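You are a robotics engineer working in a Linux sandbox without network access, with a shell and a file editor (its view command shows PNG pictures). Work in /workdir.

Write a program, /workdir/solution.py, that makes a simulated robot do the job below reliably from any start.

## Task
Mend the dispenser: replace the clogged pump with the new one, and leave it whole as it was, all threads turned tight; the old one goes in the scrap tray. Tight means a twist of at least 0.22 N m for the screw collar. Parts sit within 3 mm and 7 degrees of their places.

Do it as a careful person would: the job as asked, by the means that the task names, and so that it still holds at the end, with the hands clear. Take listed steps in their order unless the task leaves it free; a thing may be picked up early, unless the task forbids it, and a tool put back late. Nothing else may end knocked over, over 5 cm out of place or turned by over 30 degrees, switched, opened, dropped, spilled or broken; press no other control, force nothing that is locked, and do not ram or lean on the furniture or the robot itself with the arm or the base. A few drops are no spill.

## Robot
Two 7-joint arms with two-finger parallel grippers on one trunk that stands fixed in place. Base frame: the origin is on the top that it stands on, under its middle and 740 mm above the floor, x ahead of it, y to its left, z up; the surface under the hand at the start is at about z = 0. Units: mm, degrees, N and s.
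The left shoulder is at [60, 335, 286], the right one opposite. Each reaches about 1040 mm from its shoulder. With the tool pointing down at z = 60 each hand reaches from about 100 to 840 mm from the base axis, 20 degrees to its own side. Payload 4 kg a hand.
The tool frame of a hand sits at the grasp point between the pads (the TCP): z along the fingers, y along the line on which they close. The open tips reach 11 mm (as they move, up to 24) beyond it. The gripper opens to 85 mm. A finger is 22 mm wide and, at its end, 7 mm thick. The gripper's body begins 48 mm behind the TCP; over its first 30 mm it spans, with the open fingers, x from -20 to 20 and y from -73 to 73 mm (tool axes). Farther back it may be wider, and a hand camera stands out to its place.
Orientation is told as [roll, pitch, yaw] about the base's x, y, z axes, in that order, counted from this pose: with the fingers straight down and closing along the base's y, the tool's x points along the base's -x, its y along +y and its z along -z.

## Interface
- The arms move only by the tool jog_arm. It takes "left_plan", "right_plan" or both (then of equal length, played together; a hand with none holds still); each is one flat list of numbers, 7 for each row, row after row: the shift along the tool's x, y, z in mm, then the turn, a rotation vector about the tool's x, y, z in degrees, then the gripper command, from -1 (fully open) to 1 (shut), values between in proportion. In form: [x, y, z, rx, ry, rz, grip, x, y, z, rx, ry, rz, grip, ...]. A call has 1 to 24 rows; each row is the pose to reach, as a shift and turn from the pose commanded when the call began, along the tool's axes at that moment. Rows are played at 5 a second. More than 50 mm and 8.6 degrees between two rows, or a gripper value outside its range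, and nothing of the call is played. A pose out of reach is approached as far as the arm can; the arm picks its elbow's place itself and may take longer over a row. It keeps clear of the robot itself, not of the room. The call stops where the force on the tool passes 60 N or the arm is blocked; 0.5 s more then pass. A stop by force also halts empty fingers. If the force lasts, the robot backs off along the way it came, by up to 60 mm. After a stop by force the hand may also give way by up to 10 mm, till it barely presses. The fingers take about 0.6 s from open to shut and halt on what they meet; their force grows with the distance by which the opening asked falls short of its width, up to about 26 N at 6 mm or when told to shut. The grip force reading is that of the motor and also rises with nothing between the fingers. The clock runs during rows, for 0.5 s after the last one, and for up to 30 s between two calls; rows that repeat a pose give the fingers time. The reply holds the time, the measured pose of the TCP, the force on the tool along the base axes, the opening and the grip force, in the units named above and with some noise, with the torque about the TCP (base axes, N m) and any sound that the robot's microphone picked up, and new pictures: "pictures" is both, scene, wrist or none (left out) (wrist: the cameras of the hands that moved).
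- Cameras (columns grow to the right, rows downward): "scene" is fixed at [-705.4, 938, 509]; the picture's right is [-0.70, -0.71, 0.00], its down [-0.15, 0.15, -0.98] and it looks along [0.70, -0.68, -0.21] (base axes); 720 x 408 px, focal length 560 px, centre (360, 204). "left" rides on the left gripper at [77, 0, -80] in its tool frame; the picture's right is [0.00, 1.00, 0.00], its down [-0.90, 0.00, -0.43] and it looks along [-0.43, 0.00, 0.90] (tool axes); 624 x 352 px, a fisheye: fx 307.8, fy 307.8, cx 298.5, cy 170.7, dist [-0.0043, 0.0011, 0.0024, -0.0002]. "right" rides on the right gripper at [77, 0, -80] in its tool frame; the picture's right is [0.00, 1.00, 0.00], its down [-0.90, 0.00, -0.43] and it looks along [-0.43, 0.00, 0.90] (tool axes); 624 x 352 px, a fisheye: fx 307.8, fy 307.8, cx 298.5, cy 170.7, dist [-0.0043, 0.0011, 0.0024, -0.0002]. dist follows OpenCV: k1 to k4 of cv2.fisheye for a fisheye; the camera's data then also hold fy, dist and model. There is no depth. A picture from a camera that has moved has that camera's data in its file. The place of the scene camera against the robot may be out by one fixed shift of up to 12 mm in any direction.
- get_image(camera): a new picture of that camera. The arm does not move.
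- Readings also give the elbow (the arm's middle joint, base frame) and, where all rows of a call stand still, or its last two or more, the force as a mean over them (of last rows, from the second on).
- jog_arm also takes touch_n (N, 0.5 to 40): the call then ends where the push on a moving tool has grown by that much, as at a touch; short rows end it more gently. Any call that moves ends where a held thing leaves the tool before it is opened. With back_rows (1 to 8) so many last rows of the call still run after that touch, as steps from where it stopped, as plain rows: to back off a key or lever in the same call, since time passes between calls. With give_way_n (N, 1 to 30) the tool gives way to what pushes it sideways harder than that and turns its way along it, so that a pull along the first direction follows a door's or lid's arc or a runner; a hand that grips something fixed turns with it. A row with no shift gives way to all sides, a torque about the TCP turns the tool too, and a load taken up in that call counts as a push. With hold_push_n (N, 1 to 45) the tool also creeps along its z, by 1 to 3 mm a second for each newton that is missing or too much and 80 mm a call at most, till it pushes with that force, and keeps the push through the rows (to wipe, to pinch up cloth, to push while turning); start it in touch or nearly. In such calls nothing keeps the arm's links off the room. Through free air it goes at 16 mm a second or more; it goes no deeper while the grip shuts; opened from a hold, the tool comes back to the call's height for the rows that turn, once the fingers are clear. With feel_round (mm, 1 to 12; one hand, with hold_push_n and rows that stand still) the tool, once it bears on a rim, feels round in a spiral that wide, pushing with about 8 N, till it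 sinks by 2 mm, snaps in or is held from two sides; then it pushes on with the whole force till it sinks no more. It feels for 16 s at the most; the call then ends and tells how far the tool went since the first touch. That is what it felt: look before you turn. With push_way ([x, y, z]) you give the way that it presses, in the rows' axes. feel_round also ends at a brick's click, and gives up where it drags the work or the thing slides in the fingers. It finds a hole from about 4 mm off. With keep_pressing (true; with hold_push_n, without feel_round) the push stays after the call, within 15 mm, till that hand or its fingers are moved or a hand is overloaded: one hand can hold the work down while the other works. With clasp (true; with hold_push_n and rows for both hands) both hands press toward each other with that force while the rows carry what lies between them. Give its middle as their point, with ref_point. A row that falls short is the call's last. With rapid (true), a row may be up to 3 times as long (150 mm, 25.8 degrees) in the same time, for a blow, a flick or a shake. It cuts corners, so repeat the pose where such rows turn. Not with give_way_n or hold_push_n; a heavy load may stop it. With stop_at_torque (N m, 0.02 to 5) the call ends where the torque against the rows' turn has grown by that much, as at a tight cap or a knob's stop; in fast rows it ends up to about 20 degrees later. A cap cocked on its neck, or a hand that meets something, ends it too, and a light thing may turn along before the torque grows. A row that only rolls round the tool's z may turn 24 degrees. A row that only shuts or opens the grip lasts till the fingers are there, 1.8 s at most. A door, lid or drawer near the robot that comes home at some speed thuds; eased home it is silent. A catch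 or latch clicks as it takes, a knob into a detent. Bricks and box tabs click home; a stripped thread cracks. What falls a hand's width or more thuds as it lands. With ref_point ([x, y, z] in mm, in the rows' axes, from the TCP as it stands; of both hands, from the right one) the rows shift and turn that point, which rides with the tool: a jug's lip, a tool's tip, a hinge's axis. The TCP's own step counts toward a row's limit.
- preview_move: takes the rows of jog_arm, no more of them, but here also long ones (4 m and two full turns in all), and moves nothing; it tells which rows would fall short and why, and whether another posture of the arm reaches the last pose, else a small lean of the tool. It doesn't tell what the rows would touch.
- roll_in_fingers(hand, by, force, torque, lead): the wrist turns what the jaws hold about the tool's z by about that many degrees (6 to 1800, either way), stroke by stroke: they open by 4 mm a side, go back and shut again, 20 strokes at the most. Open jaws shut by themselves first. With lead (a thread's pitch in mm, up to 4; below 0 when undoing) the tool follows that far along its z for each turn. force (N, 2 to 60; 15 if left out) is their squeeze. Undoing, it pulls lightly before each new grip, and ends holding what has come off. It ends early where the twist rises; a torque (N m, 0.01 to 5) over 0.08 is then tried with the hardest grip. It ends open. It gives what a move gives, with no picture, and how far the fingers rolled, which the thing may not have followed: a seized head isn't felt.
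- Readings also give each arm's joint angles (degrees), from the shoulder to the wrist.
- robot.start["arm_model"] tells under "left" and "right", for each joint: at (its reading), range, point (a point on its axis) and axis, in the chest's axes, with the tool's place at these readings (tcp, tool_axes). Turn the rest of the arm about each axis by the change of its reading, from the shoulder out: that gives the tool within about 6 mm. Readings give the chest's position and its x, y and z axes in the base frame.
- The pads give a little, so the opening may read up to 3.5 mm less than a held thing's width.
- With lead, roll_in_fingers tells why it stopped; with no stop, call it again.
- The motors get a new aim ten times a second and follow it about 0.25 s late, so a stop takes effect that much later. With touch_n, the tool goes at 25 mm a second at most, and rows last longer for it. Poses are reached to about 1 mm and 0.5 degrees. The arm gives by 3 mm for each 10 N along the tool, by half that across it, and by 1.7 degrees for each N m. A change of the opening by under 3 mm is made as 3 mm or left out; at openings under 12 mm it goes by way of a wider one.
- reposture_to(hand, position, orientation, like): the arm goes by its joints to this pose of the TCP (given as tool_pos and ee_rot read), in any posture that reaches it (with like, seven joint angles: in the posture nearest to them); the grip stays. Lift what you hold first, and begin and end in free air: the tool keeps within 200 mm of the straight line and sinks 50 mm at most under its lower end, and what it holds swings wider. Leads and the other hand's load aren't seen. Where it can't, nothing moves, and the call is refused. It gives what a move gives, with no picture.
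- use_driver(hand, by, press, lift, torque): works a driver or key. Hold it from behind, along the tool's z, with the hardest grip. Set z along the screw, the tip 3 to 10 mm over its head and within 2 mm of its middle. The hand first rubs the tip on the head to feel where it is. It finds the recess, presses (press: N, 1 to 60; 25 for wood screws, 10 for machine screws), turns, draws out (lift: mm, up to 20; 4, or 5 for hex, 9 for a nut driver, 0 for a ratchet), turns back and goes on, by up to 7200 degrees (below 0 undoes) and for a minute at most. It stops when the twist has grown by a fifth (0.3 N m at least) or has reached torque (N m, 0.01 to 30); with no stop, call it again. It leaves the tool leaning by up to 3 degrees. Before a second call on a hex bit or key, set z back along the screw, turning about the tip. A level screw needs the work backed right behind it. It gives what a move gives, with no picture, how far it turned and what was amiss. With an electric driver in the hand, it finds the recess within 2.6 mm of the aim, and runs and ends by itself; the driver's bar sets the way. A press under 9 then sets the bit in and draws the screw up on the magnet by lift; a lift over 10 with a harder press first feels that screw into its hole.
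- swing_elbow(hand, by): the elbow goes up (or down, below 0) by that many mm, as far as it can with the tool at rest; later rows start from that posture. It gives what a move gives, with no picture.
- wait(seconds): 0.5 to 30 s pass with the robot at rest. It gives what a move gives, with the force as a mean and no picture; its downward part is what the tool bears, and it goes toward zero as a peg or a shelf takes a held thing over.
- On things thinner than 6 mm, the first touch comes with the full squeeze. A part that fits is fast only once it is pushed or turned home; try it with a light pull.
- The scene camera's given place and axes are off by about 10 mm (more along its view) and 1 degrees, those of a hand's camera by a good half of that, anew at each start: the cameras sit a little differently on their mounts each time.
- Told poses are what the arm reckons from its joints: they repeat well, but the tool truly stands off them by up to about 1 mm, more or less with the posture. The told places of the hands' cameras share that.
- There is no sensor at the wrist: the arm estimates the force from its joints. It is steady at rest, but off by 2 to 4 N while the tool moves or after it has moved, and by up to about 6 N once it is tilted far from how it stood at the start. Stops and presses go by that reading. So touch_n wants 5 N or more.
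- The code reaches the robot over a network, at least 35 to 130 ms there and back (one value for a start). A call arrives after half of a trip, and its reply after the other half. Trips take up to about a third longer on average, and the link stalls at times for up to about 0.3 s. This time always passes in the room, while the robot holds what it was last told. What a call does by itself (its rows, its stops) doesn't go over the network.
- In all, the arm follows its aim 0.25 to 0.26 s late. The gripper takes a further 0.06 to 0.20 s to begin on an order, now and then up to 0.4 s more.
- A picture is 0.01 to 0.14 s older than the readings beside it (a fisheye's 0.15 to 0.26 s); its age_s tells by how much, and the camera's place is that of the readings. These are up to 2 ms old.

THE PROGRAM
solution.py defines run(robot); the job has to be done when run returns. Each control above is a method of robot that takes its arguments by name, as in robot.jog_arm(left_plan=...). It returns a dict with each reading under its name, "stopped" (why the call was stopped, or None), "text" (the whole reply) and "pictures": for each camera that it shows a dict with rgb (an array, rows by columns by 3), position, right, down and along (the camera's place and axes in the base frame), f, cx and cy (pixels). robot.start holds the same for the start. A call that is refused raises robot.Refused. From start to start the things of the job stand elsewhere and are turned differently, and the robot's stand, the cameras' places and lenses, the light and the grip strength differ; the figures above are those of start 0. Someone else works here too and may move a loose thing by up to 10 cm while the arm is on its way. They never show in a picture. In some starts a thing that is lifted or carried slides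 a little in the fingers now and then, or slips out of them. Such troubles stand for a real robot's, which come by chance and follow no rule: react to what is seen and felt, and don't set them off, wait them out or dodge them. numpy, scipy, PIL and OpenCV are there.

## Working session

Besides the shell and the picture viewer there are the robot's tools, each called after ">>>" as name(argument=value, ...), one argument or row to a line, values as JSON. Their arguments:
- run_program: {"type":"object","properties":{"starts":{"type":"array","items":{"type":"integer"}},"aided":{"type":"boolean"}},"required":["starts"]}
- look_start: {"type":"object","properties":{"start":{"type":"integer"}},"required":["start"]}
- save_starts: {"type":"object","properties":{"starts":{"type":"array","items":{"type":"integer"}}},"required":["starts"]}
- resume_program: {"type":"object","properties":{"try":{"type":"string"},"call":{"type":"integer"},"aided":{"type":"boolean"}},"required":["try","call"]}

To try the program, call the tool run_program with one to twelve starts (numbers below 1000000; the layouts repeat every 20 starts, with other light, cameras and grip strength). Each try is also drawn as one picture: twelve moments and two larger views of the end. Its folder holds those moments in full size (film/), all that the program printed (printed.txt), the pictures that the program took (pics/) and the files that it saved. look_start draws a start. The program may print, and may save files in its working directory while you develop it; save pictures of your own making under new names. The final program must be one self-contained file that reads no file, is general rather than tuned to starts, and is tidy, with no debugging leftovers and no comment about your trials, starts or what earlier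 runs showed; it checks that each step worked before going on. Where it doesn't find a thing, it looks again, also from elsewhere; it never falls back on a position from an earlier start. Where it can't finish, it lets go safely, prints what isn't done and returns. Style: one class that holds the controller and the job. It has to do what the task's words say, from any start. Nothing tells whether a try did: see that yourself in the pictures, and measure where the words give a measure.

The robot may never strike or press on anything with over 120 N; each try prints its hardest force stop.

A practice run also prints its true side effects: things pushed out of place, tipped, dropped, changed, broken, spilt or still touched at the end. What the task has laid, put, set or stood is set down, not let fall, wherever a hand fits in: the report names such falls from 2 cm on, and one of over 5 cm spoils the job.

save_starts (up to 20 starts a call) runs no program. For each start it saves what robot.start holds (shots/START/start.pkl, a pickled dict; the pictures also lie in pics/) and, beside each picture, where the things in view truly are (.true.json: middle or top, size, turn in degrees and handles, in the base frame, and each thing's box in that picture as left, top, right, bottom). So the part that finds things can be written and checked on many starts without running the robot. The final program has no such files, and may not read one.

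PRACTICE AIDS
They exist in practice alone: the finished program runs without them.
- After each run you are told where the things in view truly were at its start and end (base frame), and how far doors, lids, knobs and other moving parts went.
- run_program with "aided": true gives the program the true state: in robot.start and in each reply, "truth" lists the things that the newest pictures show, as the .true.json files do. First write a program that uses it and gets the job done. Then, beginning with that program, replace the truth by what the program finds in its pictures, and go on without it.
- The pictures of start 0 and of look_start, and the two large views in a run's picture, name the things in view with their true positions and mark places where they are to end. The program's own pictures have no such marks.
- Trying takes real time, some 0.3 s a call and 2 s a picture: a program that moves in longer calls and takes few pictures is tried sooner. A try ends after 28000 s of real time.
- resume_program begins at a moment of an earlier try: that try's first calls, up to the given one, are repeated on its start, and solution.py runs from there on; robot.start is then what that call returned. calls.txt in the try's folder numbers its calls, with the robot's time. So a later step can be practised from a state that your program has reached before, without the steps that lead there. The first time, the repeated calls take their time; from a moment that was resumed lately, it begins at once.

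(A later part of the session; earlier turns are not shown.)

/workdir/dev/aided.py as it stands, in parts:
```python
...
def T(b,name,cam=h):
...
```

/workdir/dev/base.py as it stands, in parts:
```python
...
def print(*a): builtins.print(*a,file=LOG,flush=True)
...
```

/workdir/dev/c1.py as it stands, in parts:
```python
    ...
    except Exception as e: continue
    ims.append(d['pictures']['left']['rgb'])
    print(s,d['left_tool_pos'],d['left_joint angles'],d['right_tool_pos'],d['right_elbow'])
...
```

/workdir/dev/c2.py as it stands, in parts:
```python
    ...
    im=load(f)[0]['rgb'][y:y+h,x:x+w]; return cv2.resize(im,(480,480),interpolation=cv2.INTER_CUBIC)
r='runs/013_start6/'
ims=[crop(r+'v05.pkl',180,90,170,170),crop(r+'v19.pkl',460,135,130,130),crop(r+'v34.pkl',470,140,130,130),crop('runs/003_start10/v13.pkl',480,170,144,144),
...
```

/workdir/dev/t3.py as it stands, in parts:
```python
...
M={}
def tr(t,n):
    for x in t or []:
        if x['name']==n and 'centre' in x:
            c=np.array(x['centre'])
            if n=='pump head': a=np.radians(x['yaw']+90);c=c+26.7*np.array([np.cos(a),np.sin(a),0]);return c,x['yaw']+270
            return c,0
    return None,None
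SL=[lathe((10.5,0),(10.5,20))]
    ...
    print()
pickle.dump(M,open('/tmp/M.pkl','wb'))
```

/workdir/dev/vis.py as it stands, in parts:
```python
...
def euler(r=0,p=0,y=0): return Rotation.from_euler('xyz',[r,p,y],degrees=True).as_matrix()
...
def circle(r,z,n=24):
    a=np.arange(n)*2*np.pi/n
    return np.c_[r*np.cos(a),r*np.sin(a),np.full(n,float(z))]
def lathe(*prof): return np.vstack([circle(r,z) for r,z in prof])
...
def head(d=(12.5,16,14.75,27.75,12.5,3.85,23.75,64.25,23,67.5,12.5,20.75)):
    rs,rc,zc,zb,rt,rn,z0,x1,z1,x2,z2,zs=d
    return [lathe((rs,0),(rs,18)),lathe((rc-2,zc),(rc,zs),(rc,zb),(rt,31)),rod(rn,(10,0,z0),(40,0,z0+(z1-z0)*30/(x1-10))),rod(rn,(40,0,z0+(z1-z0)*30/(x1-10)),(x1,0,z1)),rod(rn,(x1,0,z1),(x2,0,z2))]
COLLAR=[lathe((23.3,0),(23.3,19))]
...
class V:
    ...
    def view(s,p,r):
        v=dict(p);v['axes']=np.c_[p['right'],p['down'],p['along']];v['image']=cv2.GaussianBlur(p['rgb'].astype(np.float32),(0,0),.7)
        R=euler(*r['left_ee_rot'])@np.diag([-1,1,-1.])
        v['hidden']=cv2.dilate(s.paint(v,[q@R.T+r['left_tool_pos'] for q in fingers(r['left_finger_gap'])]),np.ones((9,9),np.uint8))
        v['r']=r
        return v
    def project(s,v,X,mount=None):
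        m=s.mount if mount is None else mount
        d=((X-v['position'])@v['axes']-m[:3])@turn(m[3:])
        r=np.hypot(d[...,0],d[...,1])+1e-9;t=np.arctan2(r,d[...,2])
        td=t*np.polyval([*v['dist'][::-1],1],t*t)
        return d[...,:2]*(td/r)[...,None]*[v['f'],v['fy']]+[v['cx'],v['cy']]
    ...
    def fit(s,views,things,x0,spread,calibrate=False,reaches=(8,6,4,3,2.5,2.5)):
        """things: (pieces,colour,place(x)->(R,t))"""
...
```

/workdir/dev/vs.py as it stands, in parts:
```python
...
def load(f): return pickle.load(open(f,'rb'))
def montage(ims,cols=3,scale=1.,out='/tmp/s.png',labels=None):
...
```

```bash
cd /workdir; cat > dev/t4.py <<'E'
import sys;sys.path.insert(0,'dev')
from vs import *
from vis import *
import glob,time
np.set_printoptions(precision=1,suppress=True,linewidth=220)
exec(open('dev/t3.py').read().split('for d in sorted')[0])
ims=[]
def over(s,v):
    E=np.vstack([m[3] for m in s.marks]);w=np.concatenate([m[5] for m in s.marks]);N=np.vstack([m[4] for m in s.marks])
    c=E.mean(0).astype(int);x0,y0=max(c[0]-80,0),min(max(c[1]-80,0),352-160)
    im=cv2.resize(v['rgb'][y0:y0+160,x0:x0+160],None,fx=3,fy=3,interpolation=cv2.INTER_CUBIC)
    for e,k,n,r in zip(E,w,N,s.res):
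        cv2.circle(im,tuple(int(a) for a in (e-[x0,y0])*3+1.5),1,(0,255,0) if k>.5 else (0,0,255),-1)
        cv2.circle(im,tuple(int(a) for a in (e+r*n-[x0,y0])*3+1.5),1,(255,255,255),-1)
    return im
for d in sorted(glob.glob('runs/013_start*')):
    if d.endswith('17'):continue
    s=V();raw=[load(f) for f in sorted(glob.glob(d+'/v*.pkl'))];raw=[r for r in raw if 'dist' in r[0]]
    vs=[s.view(*raw[i-1][:2]) for i in (2,3,5,6,7)]
    th=[(COLLAR,'orange',lambda x:(np.eye(3),np.r_[x[:2],137+x[4]])),([lathe((10.5,156),(10.5,183)),lathe((6,183),(6,204))],None,lambda x:(np.eye(3),np.r_[x[:2],x[4]])),(head(),'orange',lambda x:(euler(0,x[3],x[2]),np.r_[x[:2],204.5+x[4]]))]
    x,q=s.fit(vs,th,[156,102,178,1,0],[10,10,10,2,.01],True,(20,14,10,6,4,3,2.5,2.5));M[d]=s.mount
    print(d[-8:],x,round(q,2))
    for n,pc,col,zg in (('screw collar',COLLAR,'orange',30),('stroke sleeve',SL,'black',27),('pump head',head(),'orange',35)):
        o=[]
        for r in raw[30:]:
            c,yaw=tr(r[2],n);T=np.array(r[1]['left_tool_pos'])
            if c is None or c[2]>20 or np.linalg.norm((c-T)[:2])>6 or T[2]>170: continue
            v=s.view(*r[:2])
            x,q=s.fit([v],[(pc,col,lambda x:(euler(0,0,x[2]),np.r_[x[:2],x[3]]))],[c[0]+2,c[1]-1,yaw+2,0],[10,10,10,5])
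            o.append(f'z{T[2]:.0f} {x[:2]-c[:2]} {x[3]:.1f} {q:.2f}')
            if T[2]<40 and len(ims)<12: ims.append(over(s,v))
        print('    ',n,*o,sep=' | ')
montage(ims,3)
E
python3 dev/t4.py
```

```text
_start11 [153.5 105.2 180.7   1.6   0.   -3.8  -1.2  12.9  -0.3  -0.   -0.5] 0.93
     | screw collar | z150 [0.1 2.1] 0.9 0.89 | z74 [0.2 0.9] 2.5 0.85 | z30 [ 0.2 -0. ] 1.8 0.65
     | stroke sleeve | z146 [0.9 1.4] -0.5 1.00 | z72 [0.1 0.4] 0.3 0.94 | z27 [ 1.3 -0.2] 2.2 0.67
     | pump head | z154 [0.5 0.2] 1.4 0.98 | z80 [ 0.6 -0.2] 2.8 0.96 | z35 [-0.4  0.2] 2.9 0.73
_start12 [154.6 104.9 180.2   1.6   0.    9.3  -5.6  -1.2  -0.2   0.   -0.3] 0.98
     | screw collar | z151 [0.1 1.1] -0.3 0.79 | z75 [0.5 0.9] 0.6 0.75 | z30 [-0.1  0.5] -0.1 0.59
     | stroke sleeve | z147 [-0.1  1. ] -0.7 1.00 | z72 [-0.3  1. ] -0.9 0.94 | z27 [0.7 0.6] 1.1 0.64
     | pump head | z154 [1.4 1.1] 0.9 0.96 | z80 [1.4 1.1] 2.0 0.89 | z35 [0.8 1.3] 1.3 0.69
_start13 [154.2 105.6 180.3   1.6  -0.   -4.2  -0.   -3.6  -0.2   0.4   0.4] 0.98
     | screw collar | z150 [0.7 1.3] 0.3 0.89 | z75 [-0.1  1.3] 0.7 0.87 | z30 [-0.7  0.8] 0.0 0.67
     | stroke sleeve | z146 [-0.4  1.1] -2.3 1.00 | z72 [-1.   0.5] -1.9 0.97
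     | pump head | z154 [-0.1  0.8] 0.6 0.99 | z80 [0.1 0.3] 1.1 0.97 | z35 [-0.3  0.1] 1.4 0.85
_start14 [152.7 105.2 180.4   1.4  -0.    2.3  -4.1  -8.8  -0.5  -0.3  -1.2] 0.97
     | screw collar | z150 [-1.5  1.1] -0.8 0.87 | z75 [-0.7  1. ] 1.3 0.79 | z30 [-1.2  0.4] 1.1 0.64
     | stroke sleeve | z147 [-1.3  0.5] -1.0 1.00 | z72 [-2.3 -0. ] -1.5 0.94 | z27 [-1.8 -0.2] 0.6 0.68
     | pump head | z156 [-1.  -0.3] 0.3 0.96 | z35 [-1.6 -0.5] 1.2 0.75
_start15 [154.6 103.4 179.9   1.7   0.    2.5   2.6   2.    0.   -0.1  -0.1] 0.97
     | screw collar | z151 [ 1.4 -0.2] -0.1 0.89 | z75 [ 0.9 -0.6] 0.3 0.90 | z30 [ 0.8 -0.7] 0.6 0.69
     | stroke sleeve | z147 [ 0.9 -1.4] -1.1 1.00 | z72 [ 0.3 -1.8] -0.9 0.96 | z28 [ 1.1 -1.5] 0.6 0.67
     | pump head | z155 [ 0.9 -0.5] -0.3 0.99 | z80 [ 1.5 -1.9] 1.0 0.97 | z35 [ 1.4 -1.1] 1.6 0.85
_start18 [153.4 105.9 180.1   1.3  -0.   -2.5   4.   -8.4  -0.5   0.1   0. ] 0.95
     | screw collar | z150 [-0.8  1.3] -1.9 0.90 | z75 [-1.   1.4] -0.5 0.87 | z30 [-1.8  1.6] -0.6 0.76
     | stroke sleeve | z147 [-1.6  1.2] -2.8 1.00 | z72 [-2.6  1.4] -2.4 0.98 | z28 [-1.2  1.1] -0.4 0.76
     | pump head | z154 [-1.3  1.4] -0.9 0.96 | z80 [-1.2  1.4] 0.1 0.97 | z35 [-1.4  1.6] 0.6 0.88
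_start19 [154.3 104.3 180.1   1.3   0.   -0.6  -4.    4.5   0.4   0.4  -0.1] 0.95
     | screw collar
     | stroke sleeve
     | pump head
3_start6 [153.8 105.6 180.2   1.4  -0.   -3.6   2.3  -5.5   0.7   0.1   0.2] 0.98
     | screw collar | z149 [0.2 0.3] -2.7 0.81 | z75 [0.2 0.8] 0.8 0.81 | z30 [-0.4  0.8] 0.4 0.63
     | stroke sleeve | z146 [ 1.1 -0.2] -1.2 1.00 | z72 [-1.2  1.1] -0.7 0.90 | z27 [0.4 0.1] 0.7 0.62
     | pump head | z154 [0.2 2. ] -2.3 0.97 | z80 [-0.2  0.7] 1.9 0.93 | z35 [-0.4  0.9] 2.2 0.73
3_start7 [153.5 105.2 180.1   1.6  -0.    2.3   5.4  -1.6   0.2  -0.1  -0.2] 0.97
     | screw collar | z150 [-1.  -0.2] -0.8 0.85 | z75 [-1.4 -0.3] 0.6 0.86 | z29 [-1.2 -0.1] -0.1 0.70
     | stroke sleeve | z147 [-0.9  1. ] -1.7 1.00 | z72 [-1.6  0.5] -1.0 0.96 | z27 [-0.9  0.6] 0.7 0.70
     | pump head | z155 [-1.3  0.2] -0.7 0.98 | z80 [-0.7 -0.1] 1.3 0.94 | z35 [-1.5  0. ] 1.2 0.80
3_start8 [154.  105.8 180.4   1.5  -0.   -0.5  -4.3  -4.6  -0.    0.   -0.4] 0.97
     | screw collar | z149 [-0.3  1.1] -0.5 0.93 | z75 [-0.5  0.6] 0.3 0.85 | z30 [-1.   0.4] 0.4 0.69
     | stroke sleeve | z146 [-0.5  0.1] -2.1 1.00 | z72 [-1.4  0.4] -0.8 0.97 | z27 [-0.4  0.1] 0.6 0.72
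     | pump head | z155 [0.1 1.7] 1.0 0.98 | z81 [-0.2  1.4] 1.4 0.96 | z35 [-0.5  1.6] 1.7 0.82
3_start9 [154.4 105.5 180.    1.7  -0.   -2.9  -4.2  -1.5   0.1   0.5  -0. ] 0.97
     | screw collar | z150 [-0.7  0.8] -1.0 0.87 | z75 [-0.7  0.9] -0.2 0.87 | z30 [-1.2  0.8] 0.0 0.70
     | stroke sleeve | z147 [-0.7  1. ] -2.9 1.00 | z72 [-1.7  1. ] -1.8 0.97 | z26 [-0.   0.8] 0.2 0.71
     | pump head | z155 [-0.4  1. ] 0.1 0.98 | z80 [-0.8  1.2] 0.5 0.94 | z35 [-0.6  1. ] 1.2 0.77
```

View /tmp/s.png

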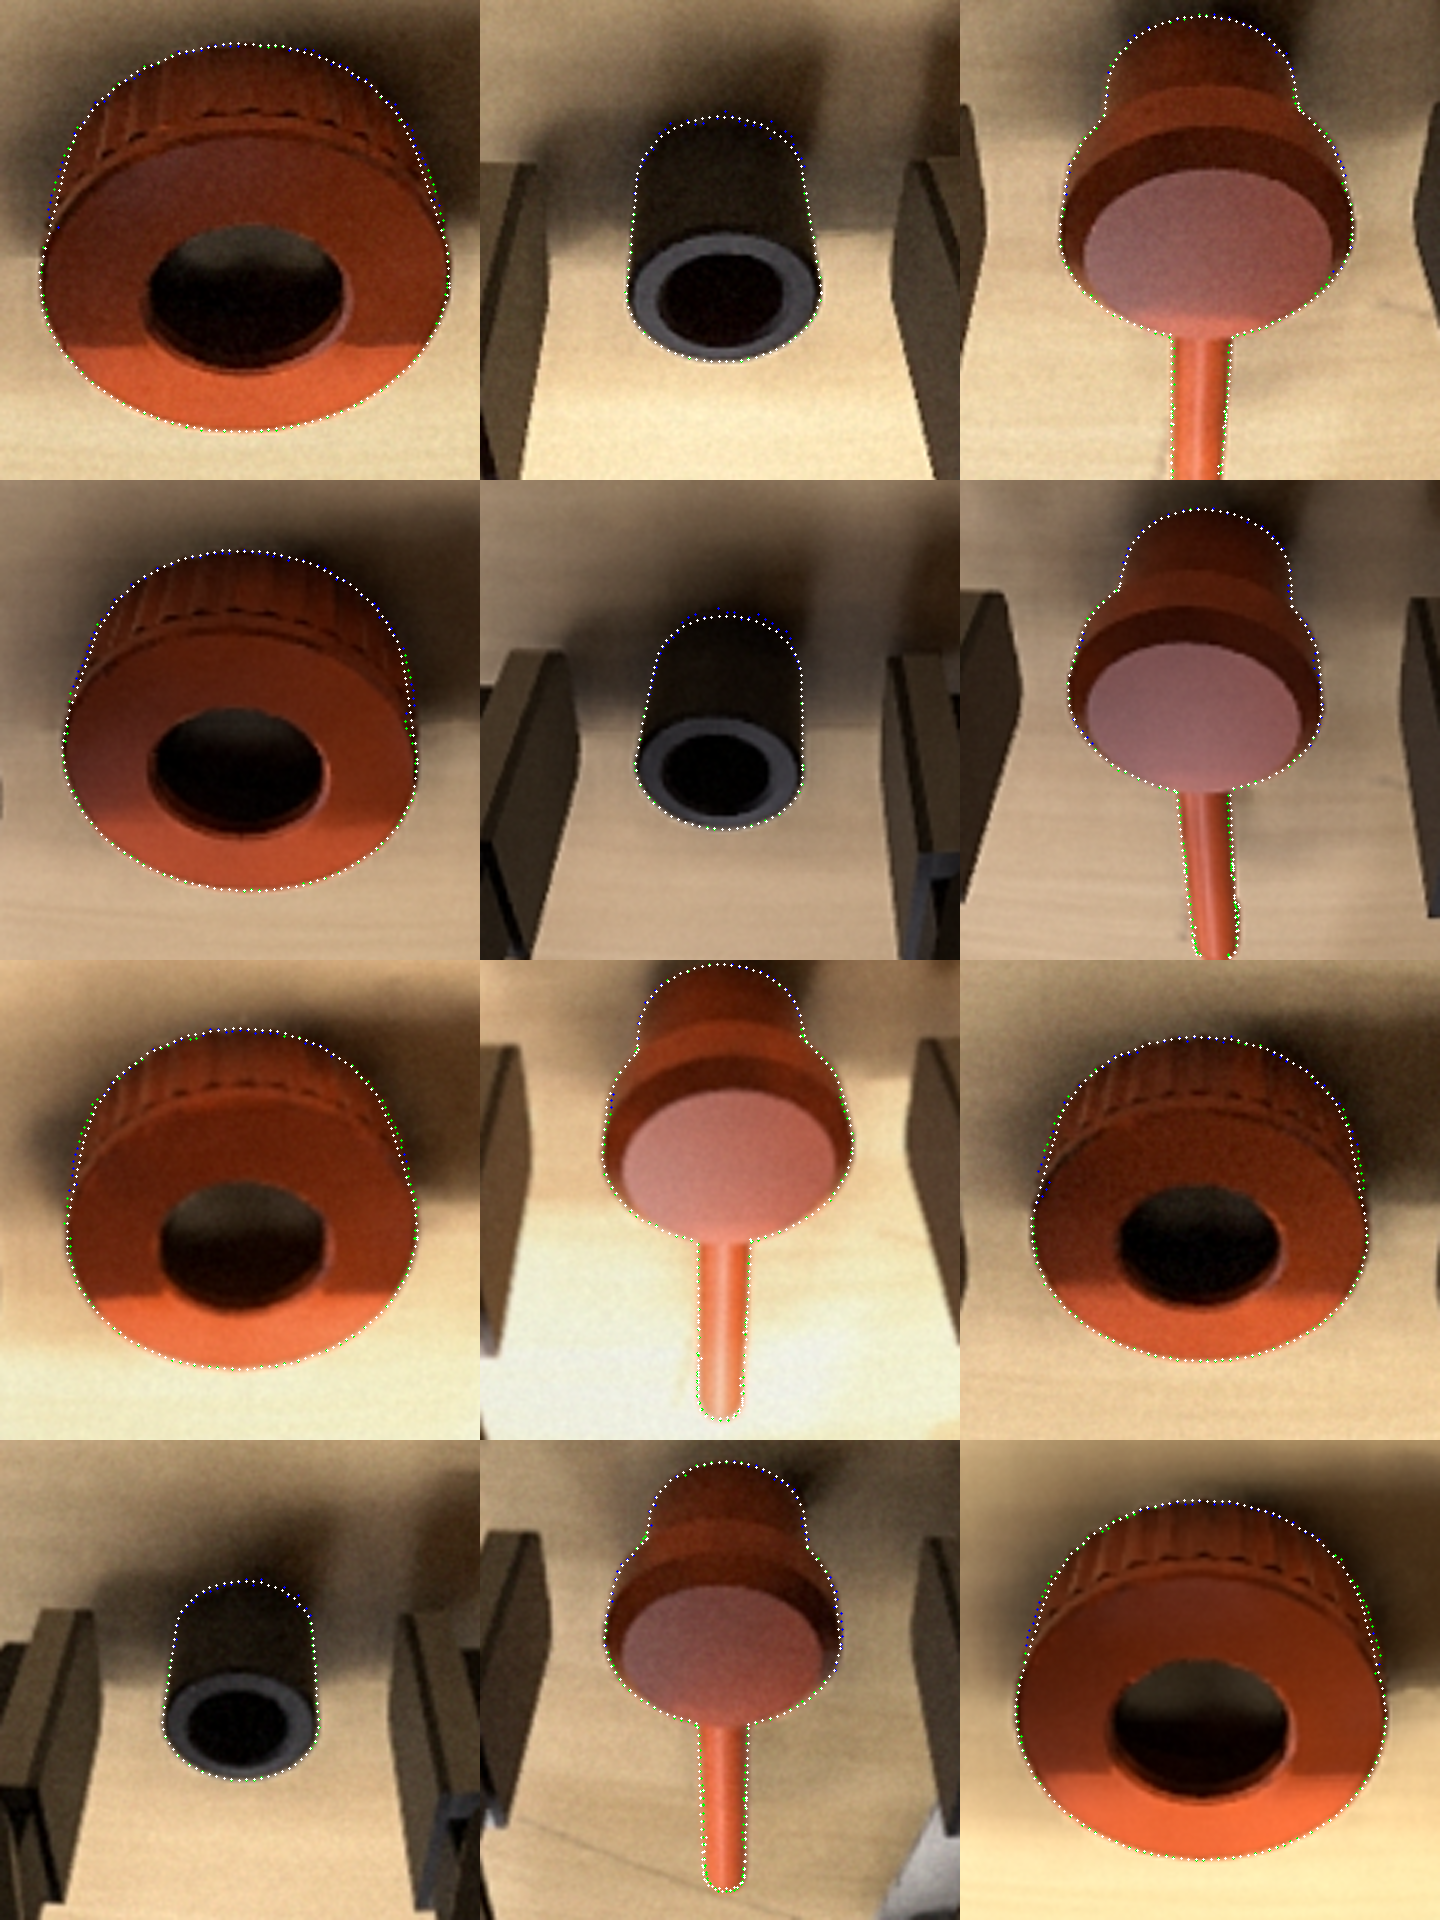

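```bash
cd /workdir; cat > dev/t5.py <<'E'
import sys;sys.path.insert(0,'dev')
from vs import *
from vis import *
M=pickle.load(open('/tmp/M.pkl','rb'))
s=V()
def ortho(v,z,xs,ys):
    X=np.stack([*np.meshgrid(xs,ys,indexing='ij'),np.full((len(xs),len(ys)),z)],-1)
    return cv2.remap(v['rgb'],np.float32(s.project(v,X)),None,cv2.INTER_LINEAR)
def grid(im,xs,ys,st=100):
    for i,x in enumerate(xs):
        if x%st==0: im[i,::3]=(0,255,0);cv2.putText(im,str(x),(0,i),0,.35,(0,255,255))
    for i,y in enumerate(ys):
        if y%st==0: im[::3,i]=(0,255,0);cv2.putText(im,str(y),(i,len(xs)-3),0,.35,(0,255,255))
    return im
ims=[]
for k in (1,4):
    d=pickle.load(open(f'shots/{k}/start.pkl','rb'));v=s.view(d['pictures']['left'],d)
    xs=np.arange(1000,0,-2);ys=np.arange(1100,-100,-2);ims.append(grid(ortho(v,-740,xs,ys),xs,ys))
s.mount=M['runs/013_start6']
xs=np.arange(800,-200,-2);ys=np.arange(600,-600,-2)
for i in (1,2,3,4,27,28,41):
    ims.append(grid(ortho(s.view(*load(f'runs/013_start6/v{i:02d}.pkl')[:2]),0,xs,ys),xs,ys))
xs=np.arange(300,50,-.5);ys=np.arange(380,80,-.5)
for i,z in ((32,142),(32,9),(30,142)):
    ims.append(grid(ortho(s.view(*load(f'runs/013_start6/v{i:02d}.pkl')[:2]),z,xs,ys),xs,ys,20))
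montage(ims,3)
E
python3 dev/t5.py
```

```text
(no output)
```

View /tmp/s.png

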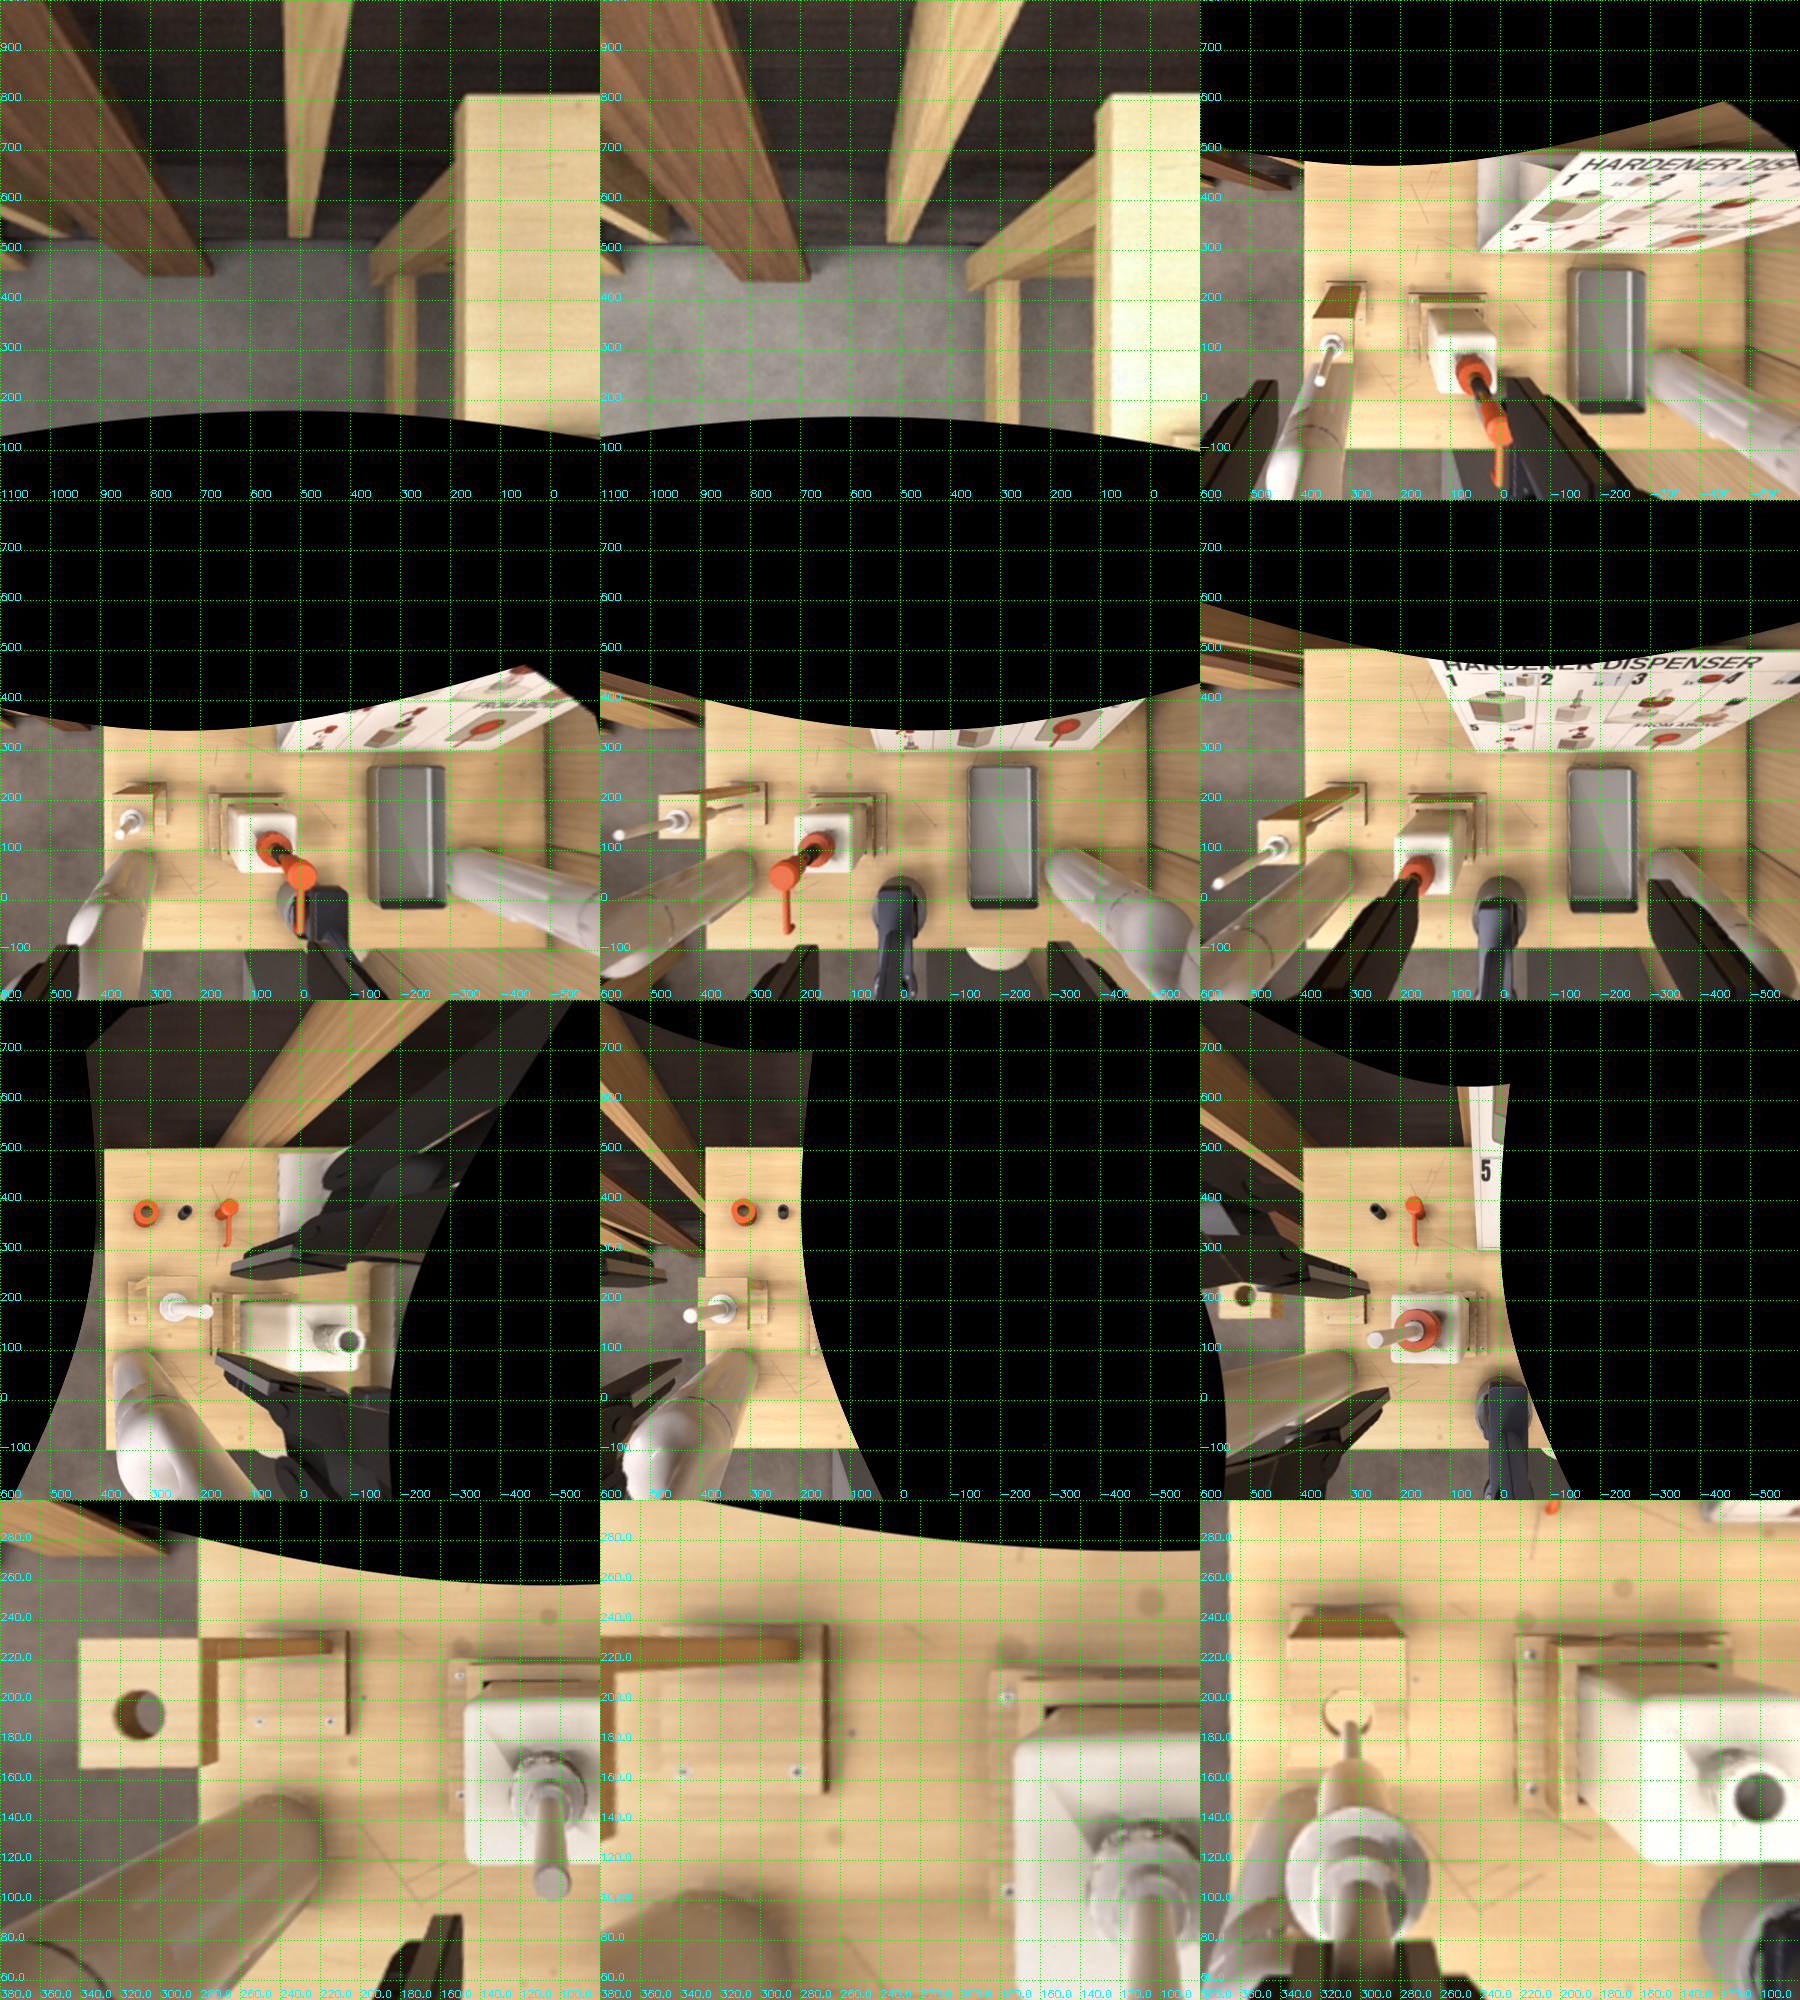

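```bash
cd /workdir; for d in runs/013_start{6,7,8,9,11,12,13,14,15,18}; do echo == $d; grep -E "^(stroke|twist)" $d/log.txt | awk '{ if ($1=="stroke") print $1,$6,$9,"Fz",$13,"Tz",$15,"gap",$17,$18,$21,$22; else print }' | tail -7; done; grep -A1 "^roll" runs/013_start6/log.txt | cut -c1-400; python3 - <<'E'
import pickle
d=pickle.load(open('/workdir/shots/0/start.pkl','rb'))
m=d['arm_model']['left'];print(m if not isinstance(m,dict) else {k:(v if k!='joints' else [j['range'] for j in v]) for k,v in m.items()})
print(d['text'][-600:])
E
```

```text
== runs/013_start6
stroke 173.0] 59.8] Fz -0.6] Tz 0.18 gap 45.5 31.9  
stroke 172.4] 60.1] Fz -0.1] Tz 0.23 gap 45.5 32.9  
stroke 173.1] 64.9] Fz 1.0] Tz 0.02 gap 45.1 31.1  
stroke 173.2] 59.9] Fz -0.8] Tz 0.13 gap 44.8 30.6  
stroke 173.1] 60.1] Fz 0.6] Tz 0.08 gap 45.1 32.4  
stroke 173.8] 166.6] Fz -0.2] Tz -0.24 gap 44.8 31.9 row 5
twist [0.13, 0.44] held 0.53 46.2
== runs/013_start7
stroke 172.4] 65.1] Fz -2.5] Tz 0.11 gap 46.7 40.7 row 24
twist [0.03, 0.07, 0.08, 0.07, 0.03, 0.15, 0.11, 0.11, 0.02, -0.01, -0.05, -0.12] held 0.0 46.7
stroke 172.8] 64.7] Fz -0.6] Tz 0.08 gap 46.0 39.2  
stroke 172.8] 60.2] Fz -1.2] Tz 0.05 gap 46.0 39.7  
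stroke 172.5] 60.3] Fz -0.5] Tz 0.16 gap 45.2 40.9  
stroke 173.9] 175.6] Fz 1.7] Tz -0.16 gap 45.2 39.3 row 3
twist [0.11, 0.3, 0.38, 0.28, 0.45] held 0.36 45.2
== runs/013_start8
stroke 172.9] 64.6] Fz 1.2] Tz 0.01 gap 46.8 43.0  
stroke 172.9] 60.2] Fz 1.5] Tz 0.09 gap 46.8 43.5  
stroke 172.4] 64.9] Fz -1.7] Tz -0.21 gap 46.8 43.1  
stroke 172.4] 60.2] Fz -0.6] Tz -0.04 gap 46.8 43.6  
stroke 172.4] 60.1] Fz 0.6] Tz -0.01 gap 46.0 43.6  
stroke 174.0] 135.0] Fz 1.2] Tz -0.31 gap 44.7 39.3 row 10
twist [0.3, 0.66] held 0.62 46.3
== runs/013_start9
stroke 172.6] 65.0] Fz -1.9] Tz 0.16 gap 45.7 26.1  
stroke 172.7] 60.3] Fz -1.5] Tz 0.23 gap 45.7 26.7  
stroke 173.0] 64.6] Fz 0.9] Tz 0.02 gap 45.4 26.3  
stroke 173.0] 60.0] Fz 1.2] Tz 0.0 gap 45.4 26.0  
stroke 172.8] 60.1] Fz 0.1] Tz -0.08 gap 45.4 26.1  
stroke 174.0] 173.0] Fz 1.1] Tz -0.11 gap 45.4 26.7 row 3
twist [0.07, 0.21, 0.18, 0.14, 0.48] held 0.42 44.6
== runs/013_start11
stroke 172.9] 64.7] Fz 1.3] Tz 0.03 gap 45.6 34.9  
stroke 172.9] 60.0] Fz 0.3] Tz -0.05 gap 45.6 34.5  
stroke 172.8] 60.2] Fz 0.4] Tz 0.18 gap 45.6 34.2  
stroke 173.1] 64.8] Fz -0.3] Tz -0.07 gap 45.2 35.0  
stroke 173.1] 59.9] Fz -0.7] Tz -0.02 gap 45.2 34.6  
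stroke 173.6] 163.9] Fz 2.1] Tz -0.06 gap 44.8 34.6 row 5
twist [0.1, 0.48] held 0.46 46.4
== runs/013_start12
stroke 173.6] 128.1] Fz 0.1] Tz -0.02 gap 45.2 22.4 row 12
twist [0.01, -0.09, 0.04, -0.04, 0.0, 0.02, 0.04, -0.03, -0.05, -0.05, 0.03, -0.04] held 0.03 46.8
stroke 172.5] 60.0] Fz 0.7] Tz 0.16 gap 46.8 22.2  
stroke 173.5] 64.8] Fz 4.6] Tz 0.09 gap 46.0 22.9  
stroke 173.5] 59.9] Fz 2.5] Tz 0.18 gap 46.0 22.7  
stroke 173.7] 121.1] Fz 1.6] Tz -0.1 gap 45.5 21.7 row 14
twist [0.08, 0.15, 0.08, 0.2, 0.02, 0.36, 0.31, 0.48] held 0.59 45.2
== runs/013_start13
stroke 172.6] 60.3] Fz -0.3] Tz 0.1 gap 46.9 29.5  
stroke 173.2] 65.0] Fz -0.8] Tz 0.23 gap 46.5 29.0  
stroke 173.1] 59.9] Fz -0.4] Tz 0.22 gap 46.5 30.6  
stroke 173.9] 152.6] Fz -0.9] Tz 0.23 gap 45.9 29.5 row 6
twist [-0.16, -0.23, -0.19, -0.23, -0.13, -0.03, -0.03, 0.04, 0.04, -0.04, -0.02, 0.07] held -0.01 45.5
stroke 172.8] 103.4] Fz 0.1] Tz -0.19 gap 45.9 29.8 row 17
twist [0.13, 0.28, 0.11, 0.02, 0.0, 0.05, 0.18, 0.32, 0.61] held 0.58 44.9
== runs/013_start14
stroke 172.5] 60.1] Fz 0.7] Tz 0.08 gap 46.1 34.7  
stroke 173.3] 152.0] Fz -0.1] Tz 0.21 gap 46.1 34.5 row 7
twist [0.02, 0.06, 0.08, 0.11, 0.06, 0.12, 0.07, 0.08, 0.08, 0.02, 0.0, -0.01] held 0.02 45.1
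stroke 173.5] 64.9] Fz -0.1] Tz 0.11 gap 46.3 33.7  
stroke 173.4] 59.9] Fz 1.1] Tz 0.08 gap 46.3 33.8  
stroke 173.6] 91.7] Fz 0.4] Tz -0.3 gap 46.3 34.8 row 20
twist [0.2, 0.29, 0.39] held 0.49 46.3
== runs/013_start15
stroke 172.8] 60.2] Fz 0.7] Tz 0.15 gap 45.6 27.3  
stroke 172.8] 64.9] Fz 0.2] Tz -0.04 gap 45.6 27.4  
stroke 172.7] 60.4] Fz -0.5] Tz 0.04 gap 45.6 27.9  
stroke 173.4] 64.5] Fz 0.4] Tz -0.01 gap 45.1 28.2  
stroke 173.4] 59.9] Fz 0.0] Tz 0.19 gap 45.1 27.3  
stroke 174.2] 171.0] Fz -0.5] Tz -0.19 gap 44.9 27.9 row 4
twist [0.36, 0.27, 0.19, 0.15, 0.05, 0.38, 0.45] held 0.45 44.9
== runs/013_start18
twist [0.11, 0.18, -0.04, -0.03, 0.2, -0.02, -0.17, -0.06, 0.08, 0.07, 0.15, 0.01] held 0.02 46.8
stroke 172.9] 64.8] Fz 0.2] Tz -0.06 gap 45.9 24.5  
stroke 172.8] 60.0] Fz 1.3] Tz -0.12 gap 45.9 24.2  
stroke 172.8] 60.0] Fz -0.1] Tz 0.21 gap 45.3 24.6 row 24
twist [-0.06, 0.07, 0.12, 0.08, -0.01, -0.07, 0.1, 0.14, 0.12, 0.03, 0.05, 0.09] held 0.02 45.3
stroke 173.3] 135.7] Fz 1.9] Tz -0.14 gap 45.9 25.1 row 10
twist [0.34, 0.16, 0.37, 0.42] held 0.28 44.7
roll 147.8 l [153.3, 105.4, 186.4] [0.2, 0.4, -170.2] F [0.8, -0.1, -2.1] Tz 0.09 gap 46.2 33.0 q7 -11.2  off its thread and is still held
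   >> ['fingers rolled: -730.0', 'strokes: 5', 'stopped: it has come off its thread and is still held']
{'at': [-4.84, 0.59, 8.21, 80.22, -0.14, 99.17, -167.04], 'range': [[-175.0, 175.0], [-126.0, 126.0], [-175.0, 175.0], [2.0, 145.0], [-175.0, 175.0], [-117.0, 117.0], [-175.0, 175.0]], 'point': [[60.0, 330.0, -128.3], [59.5, 335.4, 0.0], [61.2, 341.9, 210.4], [64.8, 335.9, 420.8], [266.7, 376.1, 454.0], [368.6, 399.5, 471.0], [368.7, 399.2, 303.5]], 'axis': [[0.0, 0.0, -1.0], [-0.0843, 0.9964, 0.0], [0.0103, 0.0009, 0.9999], [-0.2258, 0.9742, 0.0015], [0.9617, 0.2226, 0.1597], [-0.2254, 0.9743, -0.0009], [0.0005, -0.0008, -1.0]], 'slides': [False, False, False, False, False, False, False], 'tcp': [368.8, 399.0, 161.5], 'tool_axes': [[-1.0, -0.0012, -0.0005], [-0.0012, 1.0, -0.0008], [0.0005, -0.0008, -1.0]]}
 0.0, 0.1]
left_wrist_force: [0.0, 0.0, 0.0]
left_ft_torque: [0.0, 0.0, 0.0]
left_finger_gap: 85.1
left_grip_force: 0.1
left_joint angles: [-4.8, 0.6, 8.2, 80.2, -0.1, 99.2, -167.0]
left_elbow: [65.0, 336.0, 707.0]
right_tool_pos: [373.2, -335.3, 390.0]
right_ee_rot: [0.0, 0.0, 0.0]
right_wrist_force: [0.0, 0.0, 0.0]
right_ft_torque: [0.0, 0.0, 0.0]
right_finger_gap: 85.1
right_grip_force: 0.2
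right_joint angles: [-123.0, -41.3, -59.5, 90.0, -37.1, 109.5, -123.2]
right_elbow: [205.8, -89.2, 598.0]
chest position: [0.1, 0.1, 285.8]
chest axes: [[1.0, 0.0, 0.0], [0.0, 1.0, 0.0], [0.0, 0.0, 1.0]]
```

```bash
cd /workdir; for d in runs/013_start{6,7,8,9,11,13,14,15,18}; do echo == $d; grep -E "^(on|push|feel|in|seat|palm|park|lay) " $d/log.txt | awk '{ printf "%s %s%s%s F%s | ", $1,$4,$5,$6,$13 }'; echo; done; grep -h -A1 "^feel" runs/01*/log.txt | cut -c1-330 | head -20; grep -rh -A6 "preview" runs/*/printed.txt | head -30 | cut -c1-400
```

```text
== runs/013_start6
park [371.1,159.6,34.6] F1.6] | park [370.5,234.9,27.5] F0.7] | palm [153.7,105.5,172.7] F0.2] | seat [153.5,105.3,181.7] F-0.8] | park [369.8,310.3,29.7] F0.2] | lay [204.9,-195.2,39.6] F1.7] | in [154.0,105.5,234.8] F0.2] | in [154.3,105.8,225.3] F0.5] | in [154.1,105.1,212.8] F-0.3] | on [153.9,105.3,190.2] F0.9] | on [153.8,104.9,175.1] F-0.4] | on [153.8,104.7,234.9] F-1.4] | on [153.6,105.2,189.5] F0.7] | on [153.9,104.6,246.2] F-1.1] | on [154.1,104.4,237.8] F1.3] | 
== runs/013_start7
park [369.9,160.0,34.4] F-0.4] | park [370.8,235.6,26.8] F0.1] | palm [153.5,105.3,172.7] F0.7] | seat [153.1,105.0,181.5] F-0.7] | park [369.3,309.6,29.4] F-2.1] | lay [205.3,-195.0,38.9] F0.4] | in [154.2,104.8,234.6] F-1.0] | in [154.1,104.9,225.1] F-1.5] | in [154.2,104.9,212.0] F-1.1] | on [153.4,105.3,189.9] F-0.5] | on [153.8,105.5,174.4] F-0.3] | on [154.5,104.7,234.2] F0.7] | on [153.8,104.6,190.3] F-0.9] | on [153.9,104.6,246.5] F0.1] | on [153.8,104.1,237.4] F0.7] | 
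== runs/013_start8
park [370.2,160.2,34.8] F1.3] | park [369.7,235.0,26.7] F0.7] | palm [152.8,104.9,172.7] F0.5] | seat [153.4,104.8,182.3] F-0.7] | park [370.7,310.0,29.8] F0.5] | lay [205.2,-195.1,39.3] F1.2] | in [154.0,105.6,234.4] F1.0] | in [153.7,105.0,225.4] F0.8] | in [153.6,105.2,212.3] F1.2] | on [153.9,105.0,190.0] F-0.2] | on [153.6,105.7,174.8] F0.0] | on [153.9,105.2,234.9] F1.9] | on [154.3,105.6,189.5] F2.4] | on [154.4,104.7,254.6] F2.3] | push [154.3,105.3,252.3] F1.8] | feel [152.4,105.0,238.3] F7.8] | on [154.2,105.0,238.0] F1.5] | 
== runs/013_start9
park [370.1,160.7,34.1] F1.7] | park [369.9,236.0,27.2] F0.7] | palm [154.5,104.9,172.8] F2.3] | seat [153.1,105.2,182.0] F-0.2] | park [370.2,310.2,29.2] F1.5] | lay [205.5,-194.8,38.7] F0.9] | in [154.5,105.2,234.6] F1.7] | in [154.1,105.5,225.0] F0.6] | in [154.6,105.2,212.0] F1.6] | on [154.1,104.7,190.2] F0.1] | on [154.5,105.0,175.5] F2.1] | on [154.2,105.0,246.6] F1.7] | push [153.9,104.7,241.0] F2.1] | on [154.5,104.3,193.6] F2.0] | on [154.2,104.4,189.9] F1.8] | on [154.7,104.4,246.3] F0.5] | on [154.8,104.3,237.9] F0.8] | 
== runs/013_start11
park [370.2,159.3,33.8] F1.7] | park [369.8,234.6,27.1] F0.0] | palm [154.2,105.5,172.8] F0.4] | seat [154.4,104.6,181.1] F0.0] | park [369.5,310.4,29.2] F0.0] | lay [204.3,-195.0,38.9] F0.9] | in [154.5,105.2,234.7] F0.6] | in [153.7,104.8,225.0] F-0.1] | in [154.3,104.5,212.0] F0.5] | on [153.8,105.2,189.8] F0.1] | on [154.1,104.9,174.8] F0.9] | on [154.3,105.2,246.9] F0.7] | push [154.0,104.7,246.3] F6.2] | feel [152.2,103.9,190.2] F0.2] | on [153.0,103.7,189.9] F-0.4] | on [153.6,104.7,245.6] F0.1] | on [153.8,104.4,238.0] F0.5] | 
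== runs/013_start13
park [370.6,160.3,34.2] F0.1] | park [369.9,235.5,27.1] F0.2] | palm [153.8,104.5,173.0] F0.4] | seat [153.7,106.0,181.9] F0.9] | park [369.8,309.6,29.8] F-0.2] | lay [204.8,-195.5,38.9] F0.3] | in [153.7,104.8,234.3] F-0.1] | in [153.6,104.7,225.6] F-1.5] | in [154.2,104.7,212.2] F0.1] | on [153.7,105.1,189.9] F-0.7] | on [153.9,105.7,174.9] F0.4] | on [153.8,104.9,235.2] F-0.5] | on [153.8,104.9,189.9] F1.6] | on [153.5,104.9,189.9] F0.1] | on [153.4,104.9,245.6] F0.4] | on [153.9,104.8,237.6] F1.2] | 
== runs/013_start14
park [370.2,159.4,34.0] F1.0] | park [370.3,235.0,26.5] F2.0] | palm [154.2,105.0,172.5] F0.7] | seat [154.0,104.6,180.9] F0.5] | park [369.7,309.6,30.2] F0.8] | lay [204.7,-194.6,39.9] F1.2] | in [154.3,105.1,234.2] F0.2] | in [154.1,105.1,224.9] F-0.3] | in [154.1,105.3,211.6] F0.1] | on [154.1,105.6,190.1] F0.0] | on [154.2,105.0,175.8] F-0.2] | on [154.0,104.9,246.1] F1.4] | push [154.1,104.9,239.5] F0.8] | on [154.3,105.0,192.8] F0.1] | on [154.2,104.9,190.1] F1.0] | on [154.3,104.6,255.2] F-0.3] | push [154.4,105.1,246.7] F-0.3] | on [154.8,104.9,238.6] F0.2] | 
== runs/013_start15
park [371.1,160.1,33.7] F-0.4] | park [370.1,235.1,26.1] F0.3] | palm [154.7,104.9,173.0] F1.9] | seat [154.5,104.2,181.7] F-0.3] | park [370.3,310.2,29.3] F1.0] | lay [204.5,-195.0,38.0] F0.8] | in [154.1,105.5,234.2] F0.0] | in [154.6,104.9,224.9] F-0.9] | in [154.8,104.4,211.6] F-0.4] | on [154.4,104.7,190.3] F0.0] | on [154.3,104.8,176.5] F-1.2] | on [153.9,104.7,247.2] F0.2] | push [154.4,104.6,235.2] F-0.8] | on [154.4,104.6,191.1] F-0.9] | on [153.7,105.1,255.2] F0.2] | push [153.6,104.6,248.9] F1.7] | on [154.0,104.4,238.7] F0.4] | 
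== runs/013_start18
park [370.6,160.7,33.3] F0.1] | park [370.0,234.6,27.0] F-0.1] | palm [153.9,105.1,172.1] F1.2] | seat [154.0,106.5,180.4] F-0.7] | park [370.9,309.8,29.8] F1.8] | lay [205.0,-195.0,37.7] F1.1] | in [153.7,105.1,229.8] F-0.2] | in [154.0,105.0,225.3] F-0.7] | in [154.5,104.9,212.1] F-0.3] | on [154.7,104.5,189.6] F1.0] | on [154.5,105.5,175.2] F1.7] | on [154.2,105.3,234.7] F-0.3] | on [154.1,105.4,190.9] F1.9] | on [154.1,105.3,245.7] F1.4] | on [154.3,105.0,237.4] F2.8] | 
feel 408.1 l [152.2, 103.9, 190.2] [-1.4, 3.1, 179.7] F [-0.4, -1.0, 0.2] Tz -0.01 gap 20.8 34.8 q7 -21.0 row 5 (left hand): it sank and bears again, or is held from two sides; the comm
   >> ['the left tool went since the first touch: [-1.7, -0.7, -55.8]']
--
feel 500.5 l [152.4, 105.0, 238.3] [0.1, 0.4, 178.8] F [3.6, -0.7, 7.8] Tz -0.19 gap 31.7 43.9 q7 -24.1 
   >> ['the left tool went since the first touch: [-2.0, -0.3, 0.3]']
```

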